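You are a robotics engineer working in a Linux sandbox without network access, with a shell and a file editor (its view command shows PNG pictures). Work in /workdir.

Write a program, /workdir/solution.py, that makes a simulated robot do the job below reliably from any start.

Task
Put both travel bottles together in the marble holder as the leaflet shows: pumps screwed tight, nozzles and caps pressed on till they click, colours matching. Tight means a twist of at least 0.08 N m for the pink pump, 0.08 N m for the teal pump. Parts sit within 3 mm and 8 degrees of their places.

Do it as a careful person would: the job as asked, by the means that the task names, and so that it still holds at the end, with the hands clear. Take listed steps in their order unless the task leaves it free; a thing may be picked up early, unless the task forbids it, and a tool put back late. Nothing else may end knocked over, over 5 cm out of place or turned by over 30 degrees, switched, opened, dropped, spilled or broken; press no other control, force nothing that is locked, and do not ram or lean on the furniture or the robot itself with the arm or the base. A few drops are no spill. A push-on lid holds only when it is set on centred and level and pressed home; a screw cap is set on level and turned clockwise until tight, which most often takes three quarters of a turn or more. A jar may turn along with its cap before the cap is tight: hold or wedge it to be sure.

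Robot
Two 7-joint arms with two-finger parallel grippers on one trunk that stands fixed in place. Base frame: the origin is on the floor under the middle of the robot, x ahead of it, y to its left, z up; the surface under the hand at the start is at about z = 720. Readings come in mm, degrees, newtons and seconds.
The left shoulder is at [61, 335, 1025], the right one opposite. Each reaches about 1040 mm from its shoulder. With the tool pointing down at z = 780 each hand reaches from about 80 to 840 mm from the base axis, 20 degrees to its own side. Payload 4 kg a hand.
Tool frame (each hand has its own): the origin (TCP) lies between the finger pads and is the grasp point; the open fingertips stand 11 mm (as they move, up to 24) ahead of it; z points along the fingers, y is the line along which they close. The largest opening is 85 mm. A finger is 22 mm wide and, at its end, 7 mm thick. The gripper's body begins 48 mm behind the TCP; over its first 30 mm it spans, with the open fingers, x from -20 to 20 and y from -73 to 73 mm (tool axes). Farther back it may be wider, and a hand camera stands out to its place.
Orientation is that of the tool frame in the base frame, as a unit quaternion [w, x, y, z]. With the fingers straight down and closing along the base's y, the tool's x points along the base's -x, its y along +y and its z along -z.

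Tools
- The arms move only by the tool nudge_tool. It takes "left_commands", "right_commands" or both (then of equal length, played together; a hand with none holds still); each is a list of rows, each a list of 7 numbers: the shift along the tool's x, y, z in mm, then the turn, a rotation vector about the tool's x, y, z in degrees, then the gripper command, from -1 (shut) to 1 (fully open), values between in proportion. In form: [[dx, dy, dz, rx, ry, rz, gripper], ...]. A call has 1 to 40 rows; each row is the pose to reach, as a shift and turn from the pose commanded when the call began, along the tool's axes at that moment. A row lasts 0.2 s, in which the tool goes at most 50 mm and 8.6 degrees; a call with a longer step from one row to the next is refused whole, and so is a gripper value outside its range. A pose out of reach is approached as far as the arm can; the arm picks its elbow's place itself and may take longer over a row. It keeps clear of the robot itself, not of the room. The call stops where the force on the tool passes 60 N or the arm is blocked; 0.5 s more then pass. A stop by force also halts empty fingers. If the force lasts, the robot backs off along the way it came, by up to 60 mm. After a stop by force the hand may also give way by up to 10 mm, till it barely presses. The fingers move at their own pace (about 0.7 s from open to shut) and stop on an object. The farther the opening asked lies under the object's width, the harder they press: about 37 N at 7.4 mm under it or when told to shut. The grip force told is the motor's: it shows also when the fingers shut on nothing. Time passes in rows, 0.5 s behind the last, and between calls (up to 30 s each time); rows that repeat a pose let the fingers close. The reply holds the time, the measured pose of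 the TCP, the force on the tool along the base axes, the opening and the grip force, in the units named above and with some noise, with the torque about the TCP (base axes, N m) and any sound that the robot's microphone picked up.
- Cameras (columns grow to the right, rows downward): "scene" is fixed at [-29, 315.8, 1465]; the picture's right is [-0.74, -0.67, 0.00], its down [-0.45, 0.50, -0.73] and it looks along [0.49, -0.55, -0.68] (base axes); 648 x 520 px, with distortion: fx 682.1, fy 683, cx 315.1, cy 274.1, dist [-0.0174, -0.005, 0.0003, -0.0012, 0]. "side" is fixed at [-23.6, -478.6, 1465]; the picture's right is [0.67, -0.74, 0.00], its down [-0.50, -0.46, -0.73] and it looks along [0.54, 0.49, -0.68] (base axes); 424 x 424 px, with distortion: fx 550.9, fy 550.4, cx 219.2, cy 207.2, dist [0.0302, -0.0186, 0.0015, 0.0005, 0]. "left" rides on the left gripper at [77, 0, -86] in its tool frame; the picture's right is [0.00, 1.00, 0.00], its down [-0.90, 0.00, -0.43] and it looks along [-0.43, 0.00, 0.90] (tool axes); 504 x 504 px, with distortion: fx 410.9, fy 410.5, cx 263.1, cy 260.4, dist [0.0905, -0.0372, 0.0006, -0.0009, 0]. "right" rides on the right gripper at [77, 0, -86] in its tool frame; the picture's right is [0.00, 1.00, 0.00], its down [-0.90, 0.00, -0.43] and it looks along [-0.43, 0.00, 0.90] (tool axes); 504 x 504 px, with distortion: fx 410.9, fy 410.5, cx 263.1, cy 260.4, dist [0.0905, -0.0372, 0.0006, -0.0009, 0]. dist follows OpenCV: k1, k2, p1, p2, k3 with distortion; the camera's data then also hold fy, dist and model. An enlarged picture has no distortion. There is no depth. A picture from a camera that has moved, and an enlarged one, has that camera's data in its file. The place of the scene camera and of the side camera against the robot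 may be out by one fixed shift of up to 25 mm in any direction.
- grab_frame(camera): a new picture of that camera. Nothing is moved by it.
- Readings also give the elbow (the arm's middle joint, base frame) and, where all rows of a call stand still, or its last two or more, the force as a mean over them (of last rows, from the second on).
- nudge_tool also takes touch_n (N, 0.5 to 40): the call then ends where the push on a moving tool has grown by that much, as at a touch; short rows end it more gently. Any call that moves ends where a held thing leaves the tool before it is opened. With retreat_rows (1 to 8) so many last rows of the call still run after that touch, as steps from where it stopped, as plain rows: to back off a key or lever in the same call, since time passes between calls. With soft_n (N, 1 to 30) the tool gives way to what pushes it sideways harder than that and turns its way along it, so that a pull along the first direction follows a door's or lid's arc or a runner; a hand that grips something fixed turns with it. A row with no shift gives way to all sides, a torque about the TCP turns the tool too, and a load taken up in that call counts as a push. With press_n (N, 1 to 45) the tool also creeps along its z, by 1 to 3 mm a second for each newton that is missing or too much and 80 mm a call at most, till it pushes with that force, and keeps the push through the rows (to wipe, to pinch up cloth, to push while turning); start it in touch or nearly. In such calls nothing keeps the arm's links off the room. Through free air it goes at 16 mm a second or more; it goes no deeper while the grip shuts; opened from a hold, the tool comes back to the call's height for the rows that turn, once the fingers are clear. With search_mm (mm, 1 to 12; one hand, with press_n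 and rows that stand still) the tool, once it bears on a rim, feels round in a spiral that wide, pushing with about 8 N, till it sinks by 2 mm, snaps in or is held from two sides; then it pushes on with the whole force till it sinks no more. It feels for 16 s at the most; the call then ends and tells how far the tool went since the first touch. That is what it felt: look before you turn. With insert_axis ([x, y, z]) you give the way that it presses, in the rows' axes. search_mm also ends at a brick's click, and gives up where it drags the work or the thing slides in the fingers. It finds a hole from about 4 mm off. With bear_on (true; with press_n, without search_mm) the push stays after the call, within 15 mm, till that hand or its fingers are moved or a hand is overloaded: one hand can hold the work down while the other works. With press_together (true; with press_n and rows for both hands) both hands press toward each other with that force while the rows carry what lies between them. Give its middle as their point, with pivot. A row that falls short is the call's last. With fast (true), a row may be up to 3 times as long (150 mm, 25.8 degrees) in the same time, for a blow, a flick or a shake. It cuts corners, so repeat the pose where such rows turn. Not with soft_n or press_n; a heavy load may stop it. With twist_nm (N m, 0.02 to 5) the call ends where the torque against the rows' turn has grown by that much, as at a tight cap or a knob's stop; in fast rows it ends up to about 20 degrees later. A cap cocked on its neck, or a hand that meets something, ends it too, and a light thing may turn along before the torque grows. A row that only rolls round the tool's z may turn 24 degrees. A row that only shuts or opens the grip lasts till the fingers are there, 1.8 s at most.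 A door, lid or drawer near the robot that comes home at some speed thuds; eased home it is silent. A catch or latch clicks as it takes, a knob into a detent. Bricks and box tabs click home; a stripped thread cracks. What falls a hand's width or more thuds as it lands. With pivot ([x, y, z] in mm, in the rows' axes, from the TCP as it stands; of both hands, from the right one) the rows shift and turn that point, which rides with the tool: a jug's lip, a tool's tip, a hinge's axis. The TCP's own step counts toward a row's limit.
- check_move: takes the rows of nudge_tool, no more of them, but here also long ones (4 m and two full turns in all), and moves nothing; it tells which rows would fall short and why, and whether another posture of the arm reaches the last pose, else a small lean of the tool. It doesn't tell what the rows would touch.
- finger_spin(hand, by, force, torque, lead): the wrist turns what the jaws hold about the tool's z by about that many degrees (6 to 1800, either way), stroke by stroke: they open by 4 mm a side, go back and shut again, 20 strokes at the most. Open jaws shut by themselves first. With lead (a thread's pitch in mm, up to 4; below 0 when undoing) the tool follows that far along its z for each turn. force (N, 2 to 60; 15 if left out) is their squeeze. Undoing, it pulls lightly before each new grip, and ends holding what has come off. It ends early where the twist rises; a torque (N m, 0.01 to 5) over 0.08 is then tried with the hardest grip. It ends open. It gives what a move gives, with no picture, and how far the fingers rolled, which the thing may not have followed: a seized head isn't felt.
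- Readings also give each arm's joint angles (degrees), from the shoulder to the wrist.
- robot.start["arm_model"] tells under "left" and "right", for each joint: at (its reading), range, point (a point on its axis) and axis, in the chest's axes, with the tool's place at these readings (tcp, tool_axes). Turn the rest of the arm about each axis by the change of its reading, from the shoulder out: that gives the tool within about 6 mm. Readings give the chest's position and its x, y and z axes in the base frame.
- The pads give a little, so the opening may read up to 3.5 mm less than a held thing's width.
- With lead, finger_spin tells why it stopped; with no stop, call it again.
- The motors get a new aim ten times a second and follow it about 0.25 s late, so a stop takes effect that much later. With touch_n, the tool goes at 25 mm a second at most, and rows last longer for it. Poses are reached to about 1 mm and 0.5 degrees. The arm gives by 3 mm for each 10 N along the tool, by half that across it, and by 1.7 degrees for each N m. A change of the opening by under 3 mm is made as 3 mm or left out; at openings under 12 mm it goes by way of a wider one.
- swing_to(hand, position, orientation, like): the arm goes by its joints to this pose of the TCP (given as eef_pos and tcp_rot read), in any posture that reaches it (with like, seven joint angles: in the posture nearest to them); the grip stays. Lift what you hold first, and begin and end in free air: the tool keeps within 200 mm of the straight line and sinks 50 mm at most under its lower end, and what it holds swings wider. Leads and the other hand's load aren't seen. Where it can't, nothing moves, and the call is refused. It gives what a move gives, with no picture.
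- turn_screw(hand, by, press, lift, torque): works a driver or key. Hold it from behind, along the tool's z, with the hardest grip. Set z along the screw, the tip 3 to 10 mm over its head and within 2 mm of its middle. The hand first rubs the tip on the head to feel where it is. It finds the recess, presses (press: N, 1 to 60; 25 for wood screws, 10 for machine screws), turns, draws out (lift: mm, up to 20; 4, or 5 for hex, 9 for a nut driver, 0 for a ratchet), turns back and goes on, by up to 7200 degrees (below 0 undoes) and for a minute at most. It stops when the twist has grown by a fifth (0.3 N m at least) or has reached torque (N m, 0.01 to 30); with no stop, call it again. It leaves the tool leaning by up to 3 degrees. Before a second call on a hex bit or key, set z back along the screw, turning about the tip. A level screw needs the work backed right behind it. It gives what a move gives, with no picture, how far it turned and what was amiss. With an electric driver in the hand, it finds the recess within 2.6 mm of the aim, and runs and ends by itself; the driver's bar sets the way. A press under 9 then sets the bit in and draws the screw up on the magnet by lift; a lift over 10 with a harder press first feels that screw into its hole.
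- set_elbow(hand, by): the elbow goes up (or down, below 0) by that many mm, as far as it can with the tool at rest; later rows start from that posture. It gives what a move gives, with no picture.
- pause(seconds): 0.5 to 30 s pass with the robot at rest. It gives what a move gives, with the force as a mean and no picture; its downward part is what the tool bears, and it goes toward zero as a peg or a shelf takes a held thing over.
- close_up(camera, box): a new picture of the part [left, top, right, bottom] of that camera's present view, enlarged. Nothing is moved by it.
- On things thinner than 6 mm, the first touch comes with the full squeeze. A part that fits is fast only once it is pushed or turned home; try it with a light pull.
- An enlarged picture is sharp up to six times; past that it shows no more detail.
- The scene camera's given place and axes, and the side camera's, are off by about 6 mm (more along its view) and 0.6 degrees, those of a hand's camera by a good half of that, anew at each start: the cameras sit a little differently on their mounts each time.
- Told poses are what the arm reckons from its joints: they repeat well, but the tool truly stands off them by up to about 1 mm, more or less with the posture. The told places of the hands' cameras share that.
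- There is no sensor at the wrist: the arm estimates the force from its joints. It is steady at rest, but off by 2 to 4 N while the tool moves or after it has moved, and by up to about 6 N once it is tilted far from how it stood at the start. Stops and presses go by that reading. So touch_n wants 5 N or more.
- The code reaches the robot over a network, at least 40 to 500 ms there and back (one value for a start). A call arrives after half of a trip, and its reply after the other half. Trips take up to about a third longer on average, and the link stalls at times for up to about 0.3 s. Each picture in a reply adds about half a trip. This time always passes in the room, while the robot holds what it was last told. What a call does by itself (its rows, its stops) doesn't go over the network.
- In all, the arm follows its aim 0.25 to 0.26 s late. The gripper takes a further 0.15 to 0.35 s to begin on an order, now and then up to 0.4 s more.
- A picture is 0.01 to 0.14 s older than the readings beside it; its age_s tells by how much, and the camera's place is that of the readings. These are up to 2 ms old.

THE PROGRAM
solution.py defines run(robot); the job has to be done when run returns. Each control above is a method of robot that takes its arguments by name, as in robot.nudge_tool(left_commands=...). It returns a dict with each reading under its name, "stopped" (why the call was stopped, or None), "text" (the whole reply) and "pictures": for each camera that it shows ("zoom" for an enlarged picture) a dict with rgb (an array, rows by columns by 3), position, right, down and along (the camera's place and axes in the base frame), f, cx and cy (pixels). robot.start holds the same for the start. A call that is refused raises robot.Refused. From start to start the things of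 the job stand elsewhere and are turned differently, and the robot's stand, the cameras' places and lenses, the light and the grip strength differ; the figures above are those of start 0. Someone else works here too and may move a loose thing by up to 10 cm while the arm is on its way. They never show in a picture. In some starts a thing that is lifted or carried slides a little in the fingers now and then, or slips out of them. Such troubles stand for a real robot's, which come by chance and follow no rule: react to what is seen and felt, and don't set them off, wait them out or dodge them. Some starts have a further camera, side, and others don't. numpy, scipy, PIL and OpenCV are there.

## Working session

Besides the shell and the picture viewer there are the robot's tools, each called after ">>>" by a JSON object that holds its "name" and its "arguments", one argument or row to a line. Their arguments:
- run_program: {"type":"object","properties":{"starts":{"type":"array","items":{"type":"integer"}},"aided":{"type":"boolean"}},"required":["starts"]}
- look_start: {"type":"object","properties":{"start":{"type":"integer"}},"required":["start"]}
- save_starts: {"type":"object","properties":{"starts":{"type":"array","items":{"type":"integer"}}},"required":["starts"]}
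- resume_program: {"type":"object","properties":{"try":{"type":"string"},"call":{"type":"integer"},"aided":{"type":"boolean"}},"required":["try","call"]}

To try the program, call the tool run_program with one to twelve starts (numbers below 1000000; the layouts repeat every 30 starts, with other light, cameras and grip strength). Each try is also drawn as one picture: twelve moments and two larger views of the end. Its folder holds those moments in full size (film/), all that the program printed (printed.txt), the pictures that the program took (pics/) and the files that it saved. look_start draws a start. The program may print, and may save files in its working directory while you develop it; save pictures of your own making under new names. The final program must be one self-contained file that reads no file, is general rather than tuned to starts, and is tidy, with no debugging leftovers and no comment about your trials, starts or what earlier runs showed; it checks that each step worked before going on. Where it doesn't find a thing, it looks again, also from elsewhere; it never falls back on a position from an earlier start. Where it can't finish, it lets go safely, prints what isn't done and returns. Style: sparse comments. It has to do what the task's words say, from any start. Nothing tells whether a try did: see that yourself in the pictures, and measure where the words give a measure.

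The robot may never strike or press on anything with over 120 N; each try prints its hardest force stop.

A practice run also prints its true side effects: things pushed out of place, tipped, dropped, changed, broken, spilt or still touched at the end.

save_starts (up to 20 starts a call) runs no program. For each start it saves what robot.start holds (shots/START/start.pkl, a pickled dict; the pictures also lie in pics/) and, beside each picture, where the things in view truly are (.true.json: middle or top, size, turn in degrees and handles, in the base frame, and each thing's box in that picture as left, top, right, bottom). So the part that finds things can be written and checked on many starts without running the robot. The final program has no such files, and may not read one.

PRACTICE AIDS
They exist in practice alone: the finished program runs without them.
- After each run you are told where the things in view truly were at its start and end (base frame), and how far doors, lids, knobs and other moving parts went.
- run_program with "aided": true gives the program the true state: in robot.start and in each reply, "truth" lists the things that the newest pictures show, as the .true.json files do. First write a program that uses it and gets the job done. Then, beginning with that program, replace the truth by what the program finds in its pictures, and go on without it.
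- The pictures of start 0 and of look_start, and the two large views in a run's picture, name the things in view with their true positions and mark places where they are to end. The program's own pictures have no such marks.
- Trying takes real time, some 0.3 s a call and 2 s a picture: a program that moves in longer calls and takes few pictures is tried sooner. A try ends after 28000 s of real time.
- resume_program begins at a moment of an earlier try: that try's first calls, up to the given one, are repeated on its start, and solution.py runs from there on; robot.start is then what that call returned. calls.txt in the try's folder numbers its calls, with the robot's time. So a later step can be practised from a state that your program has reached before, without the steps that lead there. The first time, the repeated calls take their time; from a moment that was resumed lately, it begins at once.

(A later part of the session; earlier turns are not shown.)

>>> {"name": "run_program", "arguments": {
  "starts": [108,109,110,111,112,113,114,115,116,117,118,119]
}}

```text
start 108: the program ran to its end; ended at 895 s after 382 calls; force stops 0; side effects: none; picture: runs/037_start108/film.png
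truly, at the start (base frame, mm): marble bottle holder middle [488.0, -16.0, 734.0], turned -96.0 degrees; pink travel bottle middle [251.0, 81.0, 755.0], turned -176.0 degrees; teal travel bottle middle [527.0, 133.0, 755.0], turned -119.0 degrees; pink pump middle [272.0, -23.0, 734.0], turned 172.0 degrees; pink nozzle middle [415.0, 35.0, 727.0], turned 73.0 degrees; pink bottle cap middle [357.0, -49.0, 733.0], turned -95.0 degrees; teal pump middle [225.0, -142.0, 734.0], turned -172.0 degrees; teal nozzle middle [238.0, -202.0, 727.0], turned 56.0 degrees; teal bottle cap middle [373.0, -228.0, 733.0], turned -145.0 degrees; opal globe middle [529.0, -297.0, 741.0], turned -180.0 degrees; opal globe middle [456.0, -297.0, 741.0], turned -180.0 degrees; pump rest middle [468.0, -140.0, 749.0], turned -90.0 degrees; opal globe middle [383.0, -297.0, 741.0], turned -180.0 degrees; leaflet middle [717.0, -465.0, 853.0], turned -90.0 degrees; vanity mirror middle [458.0, -465.0, 738.0], turned -90.0 degrees; led module middle [298.0, -350.0, 735.0], turned -180.0 degrees
truly, at the end (base frame, mm): marble bottle holder middle [491.0, -16.0, 734.0], turned -106.0 degrees; pink travel bottle middle [501.0, 22.0, 762.0], turned 163.0 degrees; teal travel bottle middle [480.0, -54.0, 762.0], turned -107.0 degrees; pink pump middle [501.0, 22.0, 777.0], turned 88.0 degrees; pink nozzle middle [501.0, 22.0, 816.0], turned 89.0 degrees; pink bottle cap middle [501.0, 22.0, 816.0], turned -78.0 degrees; teal pump middle [480.0, -54.0, 777.0], turned -114.0 degrees; teal nozzle middle [480.0, -54.0, 816.0], turned 58.0 degrees; teal bottle cap middle [480.0, -54.0, 816.0], turned -147.0 degrees; led module middle [298.0, -538.0, 735.0], turned -180.0 degrees; led module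 middle [298.0, -491.0, 735.0], turned -180.0 degrees; led module middle [298.0, -444.0, 735.0], turned -180.0 degrees; led module middle [298.0, -397.0, 735.0], turned -180.0 degrees; vanity mirror middle [458.0, -465.0, 738.0], turned -90.0 degrees; led module middle [298.0, -350.0, 735.0], turned -180.0 degrees; opal globe middle [383.0, -297.0, 741.0], turned -180.0 degrees
Both bottles are put together.

start 109: the program ran to its end; ended at 924 s after 357 calls; force stops 0; side effects: none; picture: runs/037_start109/film.png
truly, at the start (base frame, mm): marble bottle holder middle [506.0, 23.0, 734.0], turned -31.0 degrees; pink travel bottle middle [379.0, 128.0, 755.0], turned 113.0 degrees; teal travel bottle middle [587.0, 131.0, 755.0], turned 21.0 degrees; pink pump middle [373.0, -144.0, 734.0], turned 101.0 degrees; pink nozzle middle [431.0, -69.0, 727.0], turned 86.0 degrees; pink bottle cap middle [624.0, -57.0, 733.0], turned 177.0 degrees; teal pump middle [564.0, -157.0, 734.0], turned -178.0 degrees; teal nozzle middle [630.0, -112.0, 727.0], turned 89.0 degrees; teal bottle cap middle [438.0, -129.0, 733.0], turned 98.0 degrees; pump rest middle [621.0, -194.0, 749.0], turned -91.0 degrees; opal globe middle [483.0, -347.0, 741.0], turned 180.0 degrees; opal globe middle [556.0, -347.0, 741.0], turned 180.0 degrees; opal globe middle [629.0, -347.0, 741.0], turned 180.0 degrees; led module middle [398.0, -400.0, 735.0], turned 180.0 degrees; led module middle [398.0, -447.0, 735.0], turned 180.0 degrees; led module middle [398.0, -494.0, 735.0], turned 180.0 degrees
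truly, at the end (base frame, mm): marble bottle holder middle [508.0, 25.0, 734.0], turned -33.0 degrees; pink travel bottle middle [475.0, 47.0, 762.0], turned 146.0 degrees; teal travel bottle middle [542.0, 3.0, 762.0], turned 57.0 degrees; pink pump middle [475.0, 47.0, 777.0], turned 101.0 degrees; pink nozzle middle [475.0, 47.0, 816.0], turned 84.0 degrees; pink bottle cap middle [475.0, 47.0, 816.0], turned -169.0 degrees; teal pump middle [542.0, 3.0, 777.0], turned -124.0 degrees; teal nozzle middle [542.0, 3.0, 816.0], turned 83.0 degrees; teal bottle cap middle [542.0, 3.0, 816.0], turned 104.0 degrees; led module middle [398.0, -541.0, 735.0], turned 180.0 degrees; led module middle [398.0, -588.0, 735.0], turned 180.0 degrees; led module middle [398.0, -494.0, 735.0], turned 180.0 degrees; led module middle [398.0, -447.0, 735.0], turned 180.0 degrees; led module middle [398.0, -400.0, 735.0], turned 180.0 degrees; vanity mirror middle [558.0, -515.0, 738.0], turned -90.0 degrees; opal globe middle [483.0, -347.0, 741.0], turned 180.0 degrees
Both bottles are put together.

start 110: the program ran to its end; ended at 900 s after 397 calls; force stops 0; side effects: none; picture: runs/037_start110/film.png
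truly, at the start (base frame, mm): marble bottle holder middle [601.0, -91.0, 734.0], turned 174.0 degrees; pink travel bottle middle [416.0, 76.0, 755.0], turned -113.0 degrees; teal travel bottle middle [385.0, -173.0, 755.0], turned 31.0 degrees; pink pump middle [592.0, 90.0, 734.0], turned 92.0 degrees; pink nozzle middle [540.0, -13.0, 727.0], turned 74.0 degrees; pink bottle cap middle [447.0, -33.0, 733.0], turned 83.0 degrees; teal pump middle [622.0, -281.0, 734.0], turned 24.0 degrees; teal nozzle middle [587.0, 10.0, 727.0], turned 160.0 degrees; teal bottle cap middle [356.0, -15.0, 733.0], turned 18.0 degrees; opal globe middle [483.0, -347.0, 741.0], turned 180.0 degrees; opal globe middle [556.0, -347.0, 741.0], turned 180.0 degrees; pump rest middle [568.0, -190.0, 749.0], turned -90.0 degrees; led module middle [398.0, -400.0, 735.0], turned 180.0 degrees; opal globe middle [629.0, -347.0, 741.0], turned 180.0 degrees; led module middle [398.0, -447.0, 735.0], turned 180.0 degrees; led module middle [398.0, -494.0, 735.0], turned 180.0 degrees
truly, at the end (base frame, mm): marble bottle holder middle [602.0, -81.0, 734.0], turned 164.0 degrees; pink travel bottle middle [641.0, -92.0, 763.0], turned -107.0 degrees; teal travel bottle middle [564.0, -70.0, 763.0], turned -16.0 degrees; pink pump middle [641.0, -92.0, 777.0], turned -47.0 degrees; pink nozzle middle [641.0, -92.0, 816.0], turned 72.0 degrees; pink bottle cap middle [641.0, -92.0, 816.0], turned 114.0 degrees; teal pump middle [564.0, -70.0, 777.0], turned -61.0 degrees; teal nozzle middle [564.0, -70.0, 816.0], turned 43.0 degrees; teal bottle cap middle [564.0, -70.0, 816.0], turned 19.0 degrees; led module middle [398.0, -541.0, 735.0], turned 180.0 degrees; led module middle [398.0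, -588.0, 735.0], turned 180.0 degrees; led module middle [398.0, -494.0, 735.0], turned 180.0 degrees; led module middle [398.0, -447.0, 735.0], turned 180.0 degrees; led module middle [398.0, -400.0, 735.0], turned 180.0 degrees; vanity mirror middle [558.0, -515.0, 738.0], turned -90.0 degrees; opal globe middle [483.0, -347.0, 741.0], turned 180.0 degrees
Both bottles are put together.

start 111: the program ran to its end; ended at 885 s after 369 calls; force stops 0; side effects: none; picture: runs/037_start111/film.png
truly, at the start (base frame, mm): marble bottle holder middle [515.0, -19.0, 734.0], turned -48.0 degrees; pink travel bottle middle [395.0, 4.0, 755.0], turned 46.0 degrees; teal travel bottle middle [248.0, -105.0, 755.0], turned -65.0 degrees; pink pump middle [234.0, 86.0, 734.0], turned -107.0 degrees; pink nozzle middle [292.0, 80.0, 727.0], turned -48.0 degrees; pink bottle cap middle [321.0, -15.0, 733.0], turned 149.0 degrees; teal pump middle [429.0, 110.0, 734.0], turned 20.0 degrees; teal nozzle middle [503.0, -190.0, 727.0], turned -58.0 degrees; teal bottle cap middle [334.0, -87.0, 733.0], turned -20.0 degrees; pump rest middle [468.0, -140.0, 749.0], turned -90.0 degrees; opal globe middle [529.0, -297.0, 741.0], turned 180.0 degrees; opal globe middle [456.0, -297.0, 741.0], turned 180.0 degrees; opal globe middle [383.0, -297.0, 741.0], turned 180.0 degrees; leaflet middle [741.0, -13.0, 853.0], turned -89.0 degrees; led module middle [298.0, -350.0, 735.0], turned 180.0 degrees; vanity mirror middle [458.0, -465.0, 738.0], turned -90.0 degrees
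truly, at the end (base frame, mm): marble bottle holder middle [515.0, -19.0, 734.0], turned -48.0 degrees; pink travel bottle middle [489.0, 10.0, 763.0], turned 42.0 degrees; teal travel bottle middle [542.0, -49.0, 763.0], turned -49.0 degrees; pink pump middle [489.0, 10.0, 777.0], turned -108.0 degrees; pink nozzle middle [489.0, 10.0, 816.0], turned -62.0 degrees; pink bottle cap middle [489.0, 10.0, 816.0], turned 158.0 degrees; teal pump middle [542.0, -49.0, 777.0], turned 19.0 degrees; teal nozzle middle [542.0, -49.0, 816.0], turned -61.0 degrees; teal bottle cap middle [542.0, -49.0, 816.0], turned -24.0 degrees; led module middle [298.0, -538.0, 735.0], turned 180.0 degrees; led module middle [298.0, -491.0, 735.0], turned 180.0 degrees; led module middle [298.0, -444.0, 735.0], turned 180.0 degrees; led module middle [298.0, -397.0, 735.0], turned 180.0 degrees; vanity mirror middle [458.0, -465.0, 738.0], turned -90.0 degrees; led module middle [298.0, -350.0, 735.0], turned 180.0 degrees; opal globe middle [383.0, -297.0, 741.0], turned 180.0 degrees
Both bottles are put together.

start 112: the program ran to its end; ended at 725 s after 323 calls; force stops 0; side effects: none; picture: runs/037_start112/film.png
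truly, at the start (base frame, mm): marble bottle holder middle [457.0, 71.0, 734.0], turned -94.0 degrees; pink travel bottle middle [676.0, 104.0, 755.0], turned 70.0 degrees; teal travel bottle middle [698.0, 8.0, 755.0], turned -175.0 degrees; pink pump middle [396.0, -205.0, 734.0], turned -151.0 degrees; pink nozzle middle [526.0, 76.0, 727.0], turned 148.0 degrees; pink bottle cap middle [558.0, -220.0, 733.0], turned -176.0 degrees; teal pump middle [518.0, -97.0, 734.0], turned -177.0 degrees; teal nozzle middle [597.0, -22.0, 727.0], turned 15.0 degrees; teal bottle cap middle [614.0, -73.0, 733.0], turned -173.0 degrees; opal globe middle [483.0, -297.0, 741.0], turned -180.0 degrees; opal globe middle [556.0, -297.0, 741.0], turned -180.0 degrees; pump rest middle [568.0, -140.0, 749.0], turned -90.0 degrees; opal globe middle [629.0, -297.0, 741.0], turned -180.0 degrees; led module middle [398.0, -350.0, 735.0], turned -180.0 degrees; led module middle [398.0, -397.0, 735.0], turned -180.0 degrees; led module middle [398.0, -444.0, 735.0], turned -180.0 degrees
truly, at the end (base frame, mm): marble bottle holder middle [460.0, 71.0, 734.0], turned -96.0 degrees; pink travel bottle middle [465.0, 111.0, 763.0], turned 84.0 degrees; teal travel bottle middle [456.0, 32.0, 762.0], turned -96.0 degrees; pink pump middle [465.0, 111.0, 777.0], turned -111.0 degrees; pink nozzle middle [465.0, 111.0, 816.0], turned 142.0 degrees; pink bottle cap middle [465.0, 111.0, 816.0], turned -176.0 degrees; teal pump middle [456.0, 32.0, 777.0], turned -112.0 degrees; teal nozzle middle [456.0, 32.0, 816.0], turned 21.0 degrees; teal bottle cap middle [456.0, 32.0, 816.0], turned -164.0 degrees; led module middle [398.0, -538.0, 735.0], turned -180.0 degrees; led module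 middle [398.0, -491.0, 735.0], turned -180.0 degrees; led module middle [398.0, -444.0, 735.0], turned -180.0 degrees; led module middle [398.0, -397.0, 735.0], turned -180.0 degrees; led module middle [398.0, -350.0, 735.0], turned -180.0 degrees; vanity mirror middle [558.0, -465.0, 738.0], turned -90.0 degrees
Both bottles are put together.

start 113: the program ran to its end; ended at 836 s after 353 calls; force stops 0; side effects: none; picture: runs/037_start113/film.png
truly, at the start (base frame, mm): marble bottle holder middle [466.0, 5.0, 734.0], turned -64.0 degrees; pink travel bottle middle [562.0, 186.0, 755.0], turned 60.0 degrees; teal travel bottle middle [365.0, -28.0, 755.0], turned -113.0 degrees; pink pump middle [644.0, 95.0, 733.0], turned 93.0 degrees; pink nozzle middle [339.0, -224.0, 727.0], turned 14.0 degrees; pink bottle cap middle [599.0, 24.0, 733.0], turned -25.0 degrees; teal pump middle [472.0, 136.0, 734.0], turned 88.0 degrees; teal nozzle middle [606.0, -134.0, 727.0], turned -43.0 degrees; teal bottle cap middle [340.0, 180.0, 733.0], turned -60.0 degrees; pump rest middle [518.0, -140.0, 749.0], turned -90.0 degrees; opal globe middle [506.0, -297.0, 741.0], turned -180.0 degrees; opal globe middle [579.0, -297.0, 741.0], turned -180.0 degrees; opal globe middle [433.0, -297.0, 741.0], turned -180.0 degrees; led module middle [348.0, -350.0, 735.0], turned -180.0 degrees; led module middle [348.0, -397.0, 735.0], turned -180.0 degrees; leaflet middle [784.0, -23.0, 853.0], turned -89.0 degrees
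truly, at the end (base frame, mm): marble bottle holder middle [468.0, 6.0, 734.0], turned -68.0 degrees; pink travel bottle middle [453.0, 43.0, 763.0], turned 21.0 degrees; teal travel bottle middle [484.0, -30.0, 762.0], turned -158.0 degrees; pink pump middle [453.0, 43.0, 777.0], turned -33.0 degrees; pink nozzle middle [453.0, 43.0, 816.0], turned 19.0 degrees; pink bottle cap middle [453.0, 43.0, 816.0], turned -21.0 degrees; teal pump middle [484.0, -30.0, 777.0], turned 21.0 degrees; teal nozzle middle [484.0, -30.0, 816.0], turned -36.0 degrees; teal bottle cap middle [484.0, -30.0, 816.0], turned -67.0 degrees; led module middle [348.0, -538.0, 735.0], turned -180.0 degrees; led module middle [348.0, -491.0, 735.0], turned -180.0 degrees; led module middle [348.0, -444.0, 735.0], turned -180.0 degrees; led module middle [348.0, -397.0, 735.0], turned -180.0 degrees; led module middle [348.0, -350.0, 735.0], turned -180.0 degrees; vanity mirror middle [508.0, -465.0, 738.0], turned -90.0 degrees; opal globe middle [433.0, -297.0, 741.0], turned -180.0 degrees
Both bottles are put together.

start 114: the program ran to its end; ended at 966 s after 421 calls; force stops 0; side effects: none; picture: runs/037_start114/film.png
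truly, at the start (base frame, mm): marble bottle holder middle [643.0, -207.0, 734.0], turned 97.0 degrees; pink travel bottle middle [694.0, 139.0, 755.0], turned 120.0 degrees; teal travel bottle middle [496.0, 87.0, 755.0], turned -85.0 degrees; pink pump middle [498.0, -98.0, 734.0], turned 18.0 degrees; pink nozzle middle [542.0, 24.0, 727.0], turned 20.0 degrees; pink bottle cap middle [838.0, 14.0, 733.0], turned 2.0 degrees; teal pump middle [613.0, -78.0, 734.0], turned 47.0 degrees; teal nozzle middle [641.0, 36.0, 727.0], turned 137.0 degrees; teal bottle cap middle [736.0, 98.0, 733.0], turned -87.0 degrees; leaflet middle [867.0, 207.0, 853.0], turned -47.0 degrees
truly, at the end (base frame, mm): marble bottle holder middle [645.0, -205.0, 734.0], turned 90.0 degrees; pink travel bottle middle [645.0, -245.0, 762.0], turned 180.0 degrees; teal travel bottle middle [645.0, -165.0, 763.0], turned -90.0 degrees; pink pump middle [645.0, -245.0, 777.0], turned -76.0 degrees; pink nozzle middle [645.0, -245.0, 816.0], turned 28.0 degrees; pink bottle cap middle [645.0, -245.0, 816.0], turned -45.0 degrees; teal pump middle [645.0, -165.0, 777.0], turned 92.0 degrees; teal nozzle middle [645.0, -165.0, 816.0], turned 135.0 degrees; teal bottle cap middle [645.0, -165.0, 816.0], turned -88.0 degrees
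Both bottles are put together.

start 115: the program ran to its end; ended at 913 s after 376 calls; force stops 0; side effects: none; picture: runs/037_start115/film.png
truly, at the start (base frame, mm): marble bottle holder middle [453.0, 45.0, 734.0], turned -176.0 degrees; pink travel bottle middle [390.0, 140.0, 755.0], turned 54.0 degrees; teal travel bottle middle [621.0, -64.0, 755.0], turned 60.0 degrees; pink pump middle [340.0, -151.0, 734.0], turned 145.0 degrees; pink nozzle middle [524.0, -31.0, 727.0], turned -146.0 degrees; pink bottle cap middle [308.0, 243.0, 733.0], turned -179.0 degrees; teal pump middle [376.0, -35.0, 734.0], turned 7.0 degrees; teal nozzle middle [375.0, -90.0, 727.0], turned -3.0 degrees; teal bottle cap middle [593.0, 140.0, 733.0], turned -8.0 degrees; opal globe middle [506.0, -247.0, 741.0], turned 180.0 degrees; opal globe middle [433.0, -247.0, 741.0], turned 180.0 degrees; opal globe middle [579.0, -247.0, 741.0], turned 180.0 degrees; pump rest middle [518.0, -90.0, 749.0], turned -90.0 degrees; led module middle [348.0, -300.0, 735.0], turned 180.0 degrees; led module middle [348.0, -347.0, 735.0], turned 180.0 degrees; vanity mirror middle [508.0, -415.0, 738.0], turned -90.0 degrees
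truly, at the end (base frame, mm): marble bottle holder middle [453.0, 47.0, 734.0], turned -178.0 degrees; pink travel bottle middle [494.0, 48.0, 762.0], turned 92.0 degrees; teal travel bottle middle [414.0, 46.0, 762.0], turned 91.0 degrees; pink pump middle [494.0, 48.0, 777.0], turned 98.0 degrees; pink nozzle middle [494.0, 48.0, 816.0], turned -148.0 degrees; pink bottle cap middle [494.0, 48.0, 816.0], turned -180.0 degrees; teal pump middle [414.0, 46.0, 777.0], turned -119.0 degrees; teal nozzle middle [414.0, 46.0, 816.0], turned -10.0 degrees; teal bottle cap middle [414.0, 46.0, 816.0], turned 151.0 degrees; led module middle [348.0, -488.0, 735.0], turned 180.0 degrees; led module middle [348.0, -441.0, 735.0], turned 180.0 degrees; led module middle [348.0, -394.0, 735.0], turned 180.0 degrees; led module middle [348.0, -347.0, 735.0], turned 180.0 degrees; vanity mirror middle [508.0, -415.0, 738.0], turned -90.0 degrees; led module middle [348.0, -300.0, 735.0], turned 180.0 degrees
Both bottles are put together.

start 116: the program ran to its end; ended at 926 s after 411 calls; force stops 0; side effects: none; picture: runs/037_start116/film.png
truly, at the start (base frame, mm): marble bottle holder middle [590.0, 115.0, 734.0], turned -136.0 degrees; pink travel bottle middle [404.0, 155.0, 755.0], turned 49.0 degrees; teal travel bottle middle [470.0, 109.0, 755.0], turned 65.0 degrees; pink pump middle [341.0, 157.0, 734.0], turned -32.0 degrees; pink nozzle middle [375.0, -155.0, 727.0], turned 149.0 degrees; pink bottle cap middle [387.0, -45.0, 733.0], turned 168.0 degrees; teal pump middle [676.0, -94.0, 734.0], turned -91.0 degrees; teal nozzle middle [450.0, 222.0, 727.0], turned -180.0 degrees; teal bottle cap middle [702.0, 137.0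, 733.0], turned -89.0 degrees; pump rest middle [568.0, -90.0, 749.0], turned -90.0 degrees; opal globe middle [556.0, -247.0, 741.0], turned 180.0 degrees; opal globe middle [483.0, -247.0, 741.0], turned 180.0 degrees; opal globe middle [629.0, -247.0, 741.0], turned 180.0 degrees; led module middle [398.0, -300.0, 735.0], turned 180.0 degrees; led module middle [398.0, -347.0, 735.0], turned 180.0 degrees; vanity mirror middle [558.0, -415.0, 738.0], turned -90.0 degrees
truly, at the end (base frame, mm): marble bottle holder middle [590.0, 118.0, 734.0], turned -139.0 degrees; pink travel bottle middle [620.0, 144.0, 762.0], turned 40.0 degrees; teal travel bottle middle [560.0, 91.0, 763.0], turned 40.0 degrees; pink pump middle [620.0, 144.0, 777.0], turned -67.0 degrees; pink nozzle middle [620.0, 144.0, 816.0], turned 148.0 degrees; pink bottle cap middle [620.0, 144.0, 816.0], turned 164.0 degrees; teal pump middle [560.0, 91.0, 777.0], turned 139.0 degrees; teal nozzle middle [560.0, 91.0, 816.0], turned -178.0 degrees; teal bottle cap middle [560.0, 91.0, 816.0], turned -95.0 degrees; led module middle [398.0, -488.0, 735.0], turned 180.0 degrees; led module middle [398.0, -441.0, 735.0], turned 180.0 degrees; led module middle [398.0, -394.0, 735.0], turned 180.0 degrees; led module middle [398.0, -347.0, 735.0], turned 180.0 degrees; led module middle [398.0, -300.0, 735.0], turned 180.0 degrees
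Retrying: the teal pump slipped out of the fingers
Both bottles are put together.

start 117: the program ran to its end; ended at 1065 s after 506 calls; force stops 0; side effects: none; picture: runs/037_start117/film.png
truly, at the start (base frame, mm): marble bottle holder middle [496.0, -15.0, 734.0], turned -17.0 degrees; pink travel bottle middle [381.0, -90.0, 755.0], turned 97.0 degrees; teal travel bottle middle [512.0, 172.0, 755.0], turned -13.0 degrees; pink pump middle [403.0, 132.0, 734.0], turned -65.0 degrees; pink nozzle middle [262.0, -210.0, 727.0], turned -25.0 degrees; pink bottle cap middle [323.0, 29.0, 733.0], turned 156.0 degrees; teal pump middle [393.0, -217.0, 734.0], turned 117.0 degrees; teal nozzle middle [367.0, 186.0, 727.0], turned -154.0 degrees; teal bottle cap middle [291.0, 114.0, 733.0], turned 157.0 degrees; pump rest middle [468.0, -140.0, 749.0], turned -90.0 degrees; opal globe middle [529.0, -297.0, 741.0], turned 180.0 degrees; opal globe middle [456.0, -297.0, 741.0], turned 180.0 degrees; opal globe middle [383.0, -297.0, 741.0], turned 180.0 degrees; leaflet middle [729.0, 1.0, 853.0], turned -92.0 degrees; led module middle [298.0, -350.0, 735.0], turned 180.0 degrees; vanity mirror middle [458.0, -465.0, 738.0], turned -90.0 degrees
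truly, at the end (base frame, mm): marble bottle holder middle [498.0, -10.0, 734.0], turned -23.0 degrees; pink travel bottle middle [461.0, 5.0, 762.0], turned 157.0 degrees; teal travel bottle middle [536.0, -25.0, 762.0], turned -23.0 degrees; pink pump middle [461.0, 5.0, 777.0], turned -113.0 degrees; pink nozzle middle [461.0, 5.0, 816.0], turned -30.0 degrees; pink bottle cap middle [461.0, 5.0, 816.0], turned 168.0 degrees; teal pump middle [536.0, -25.0, 777.0], turned 82.0 degrees; teal nozzle middle [536.0, -25.0, 816.0], turned -136.0 degrees; teal bottle cap middle [536.0, -25.0, 816.0], turned 161.0 degrees; led module middle [298.0, -538.0, 735.0], turned 180.0 degrees; led module middle [298.0, -491.0, 735.0], turned 180.0 degrees; led module middle [298.0, -444.0, 735.0], turned 180.0 degrees; led module middle [298.0, -397.0, 735.0], turned 180.0 degrees; vanity mirror middle [458.0, -465.0, 738.0], turned -90.0 degrees; led module middle [298.0, -350.0, 735.0], turned 180.0 degrees; opal globe middle [383.0, -297.0, 741.0], turned 180.0 degrees
Retrying: the teal nozzle would not go into its place
Both bottles are put together.

start 118: the program ran to its end; ended at 828 s after 376 calls; force stops 0; side effects: none; picture: runs/037_start118/film.png
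truly, at the start (base frame, mm): marble bottle holder middle [369.0, -78.0, 734.0], turned -4.0 degrees; pink travel bottle middle [477.0, 112.0, 755.0], turned -13.0 degrees; teal travel bottle middle [265.0, 98.0, 755.0], turned 136.0 degrees; pink pump middle [436.0, 48.0, 734.0], turned -8.0 degrees; pink nozzle middle [467.0, -130.0, 727.0], turned 97.0 degrees; pink bottle cap middle [238.0, -21.0, 733.0], turned 65.0 degrees; teal pump middle [284.0, -138.0, 734.0], turned -43.0 degrees; teal nozzle middle [471.0, -256.0, 727.0], turned -28.0 degrees; teal bottle cap middle [556.0, 66.0, 733.0], turned -3.0 degrees; pump rest middle [468.0, -190.0, 749.0], turned -90.0 degrees; opal globe middle [456.0, -347.0, 741.0], turned 180.0 degrees; opal globe middle [529.0, -347.0, 741.0], turned 180.0 degrees; leaflet middle [712.0, -53.0, 853.0], turned -89.0 degrees; opal globe middle [383.0, -347.0, 741.0], turned 180.0 degrees; led module middle [298.0, -400.0, 735.0], turned 180.0 degrees; vanity mirror middle [458.0, -515.0, 738.0], turned -90.0 degrees
truly, at the end (base frame, mm): marble bottle holder middle [370.0, -76.0, 734.0], turned -7.0 degrees; pink travel bottle middle [330.0, -71.0, 762.0], turned -8.0 degrees; teal travel bottle middle [410.0, -81.0, 762.0], turned 174.0 degrees; pink pump middle [330.0, -71.0, 777.0], turned -128.0 degrees; pink bottle cap middle [330.0, -71.0, 816.0], turned 58.0 degrees; teal pump middle [410.0, -81.0, 777.0], turned -66.0 degrees; teal nozzle middle [410.0, -81.0, 816.0], turned -32.0 degrees; teal bottle cap middle [410.0, -81.0, 816.0], turned 4.0 degrees; led module middle [298.0, -541.0, 735.0], turned 180.0 degrees; led module middle [298.0, -588.0, 735.0], turned 180.0 degrees; led module middle [298.0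, -494.0, 735.0], turned 180.0 degrees; led module middle [298.0, -447.0, 735.0], turned 180.0 degrees; led module middle [298.0, -400.0, 735.0], turned 180.0 degrees; vanity mirror middle [458.0, -515.0, 738.0], turned -90.0 degrees; opal globe middle [383.0, -347.0, 741.0], turned 180.0 degrees; opal globe middle [456.0, -347.0, 741.0], turned 180.0 degrees
Both bottles are put together.

start 119: the program ran to its end; ended at 766 s after 322 calls; force stops 0; side effects: none; picture: runs/037_start119/film.png
truly, at the start (base frame, mm): marble bottle holder middle [326.0, 23.0, 734.0], turned 126.0 degrees; pink travel bottle middle [628.0, -238.0, 755.0], turned -12.0 degrees; teal travel bottle middle [508.0, 37.0, 755.0], turned 37.0 degrees; pink pump middle [381.0, -115.0, 734.0], turned -107.0 degrees; pink nozzle middle [425.0, -248.0, 727.0], turned -155.0 degrees; pink bottle cap middle [465.0, -338.0, 733.0], turned -173.0 degrees; teal pump middle [631.0, -158.0, 734.0], turned 103.0 degrees; teal nozzle middle [601.0, -39.0, 727.0], turned 52.0 degrees; teal bottle cap middle [335.0, -232.0, 733.0], turned 100.0 degrees; opal globe middle [506.0, -397.0, 741.0], turned -180.0 degrees; opal globe middle [433.0, -397.0, 741.0], turned -180.0 degrees; opal globe middle [579.0, -397.0, 741.0], turned -180.0 degrees; pump rest middle [518.0, -240.0, 749.0], turned -90.0 degrees; led module middle [348.0, -450.0, 735.0], turned -180.0 degrees; led module middle [348.0, -497.0, 735.0], turned -180.0 degrees; vanity mirror middle [508.0, -565.0, 738.0], turned -90.0 degrees
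truly, at the end (base frame, mm): marble bottle holder middle [326.0, 24.0, 734.0], turned 126.0 degrees; pink travel bottle middle [349.0, -8.0, 762.0], turned -54.0 degrees; teal travel bottle middle [302.0, 56.0, 763.0], turned 34.0 degrees; pink pump middle [349.0, -8.0, 777.0], turned -130.0 degrees; pink nozzle middle [349.0, -8.0, 816.0], turned -148.0 degrees; pink bottle cap middle [349.0, -8.0, 816.0], turned -166.0 degrees; teal pump middle [302.0, 56.0, 777.0], turned -130.0 degrees; teal nozzle middle [302.0, 56.0, 816.0], turned 47.0 degrees; teal bottle cap middle [302.0, 56.0, 816.0], turned 106.0 degrees; led module middle [348.0, -544.0, 735.0], turned -180.0 degrees; led module middle [348.0, -591.0, 735.0], turned -180.0 degrees; led module middle [348.0, -497.0, 735.0], turned -180.0 degrees; led module middle [348.0, -638.0, 735.0], turned -180.0 degrees; led module middle [348.0, -450.0, 735.0], turned -180.0 degrees; opal globe middle [433.0, -397.0, 741.0], turned -180.0 degrees; vanity mirror middle [508.0, -565.0, 738.0], turned -90.0 degrees
Both bottles are put together.
```

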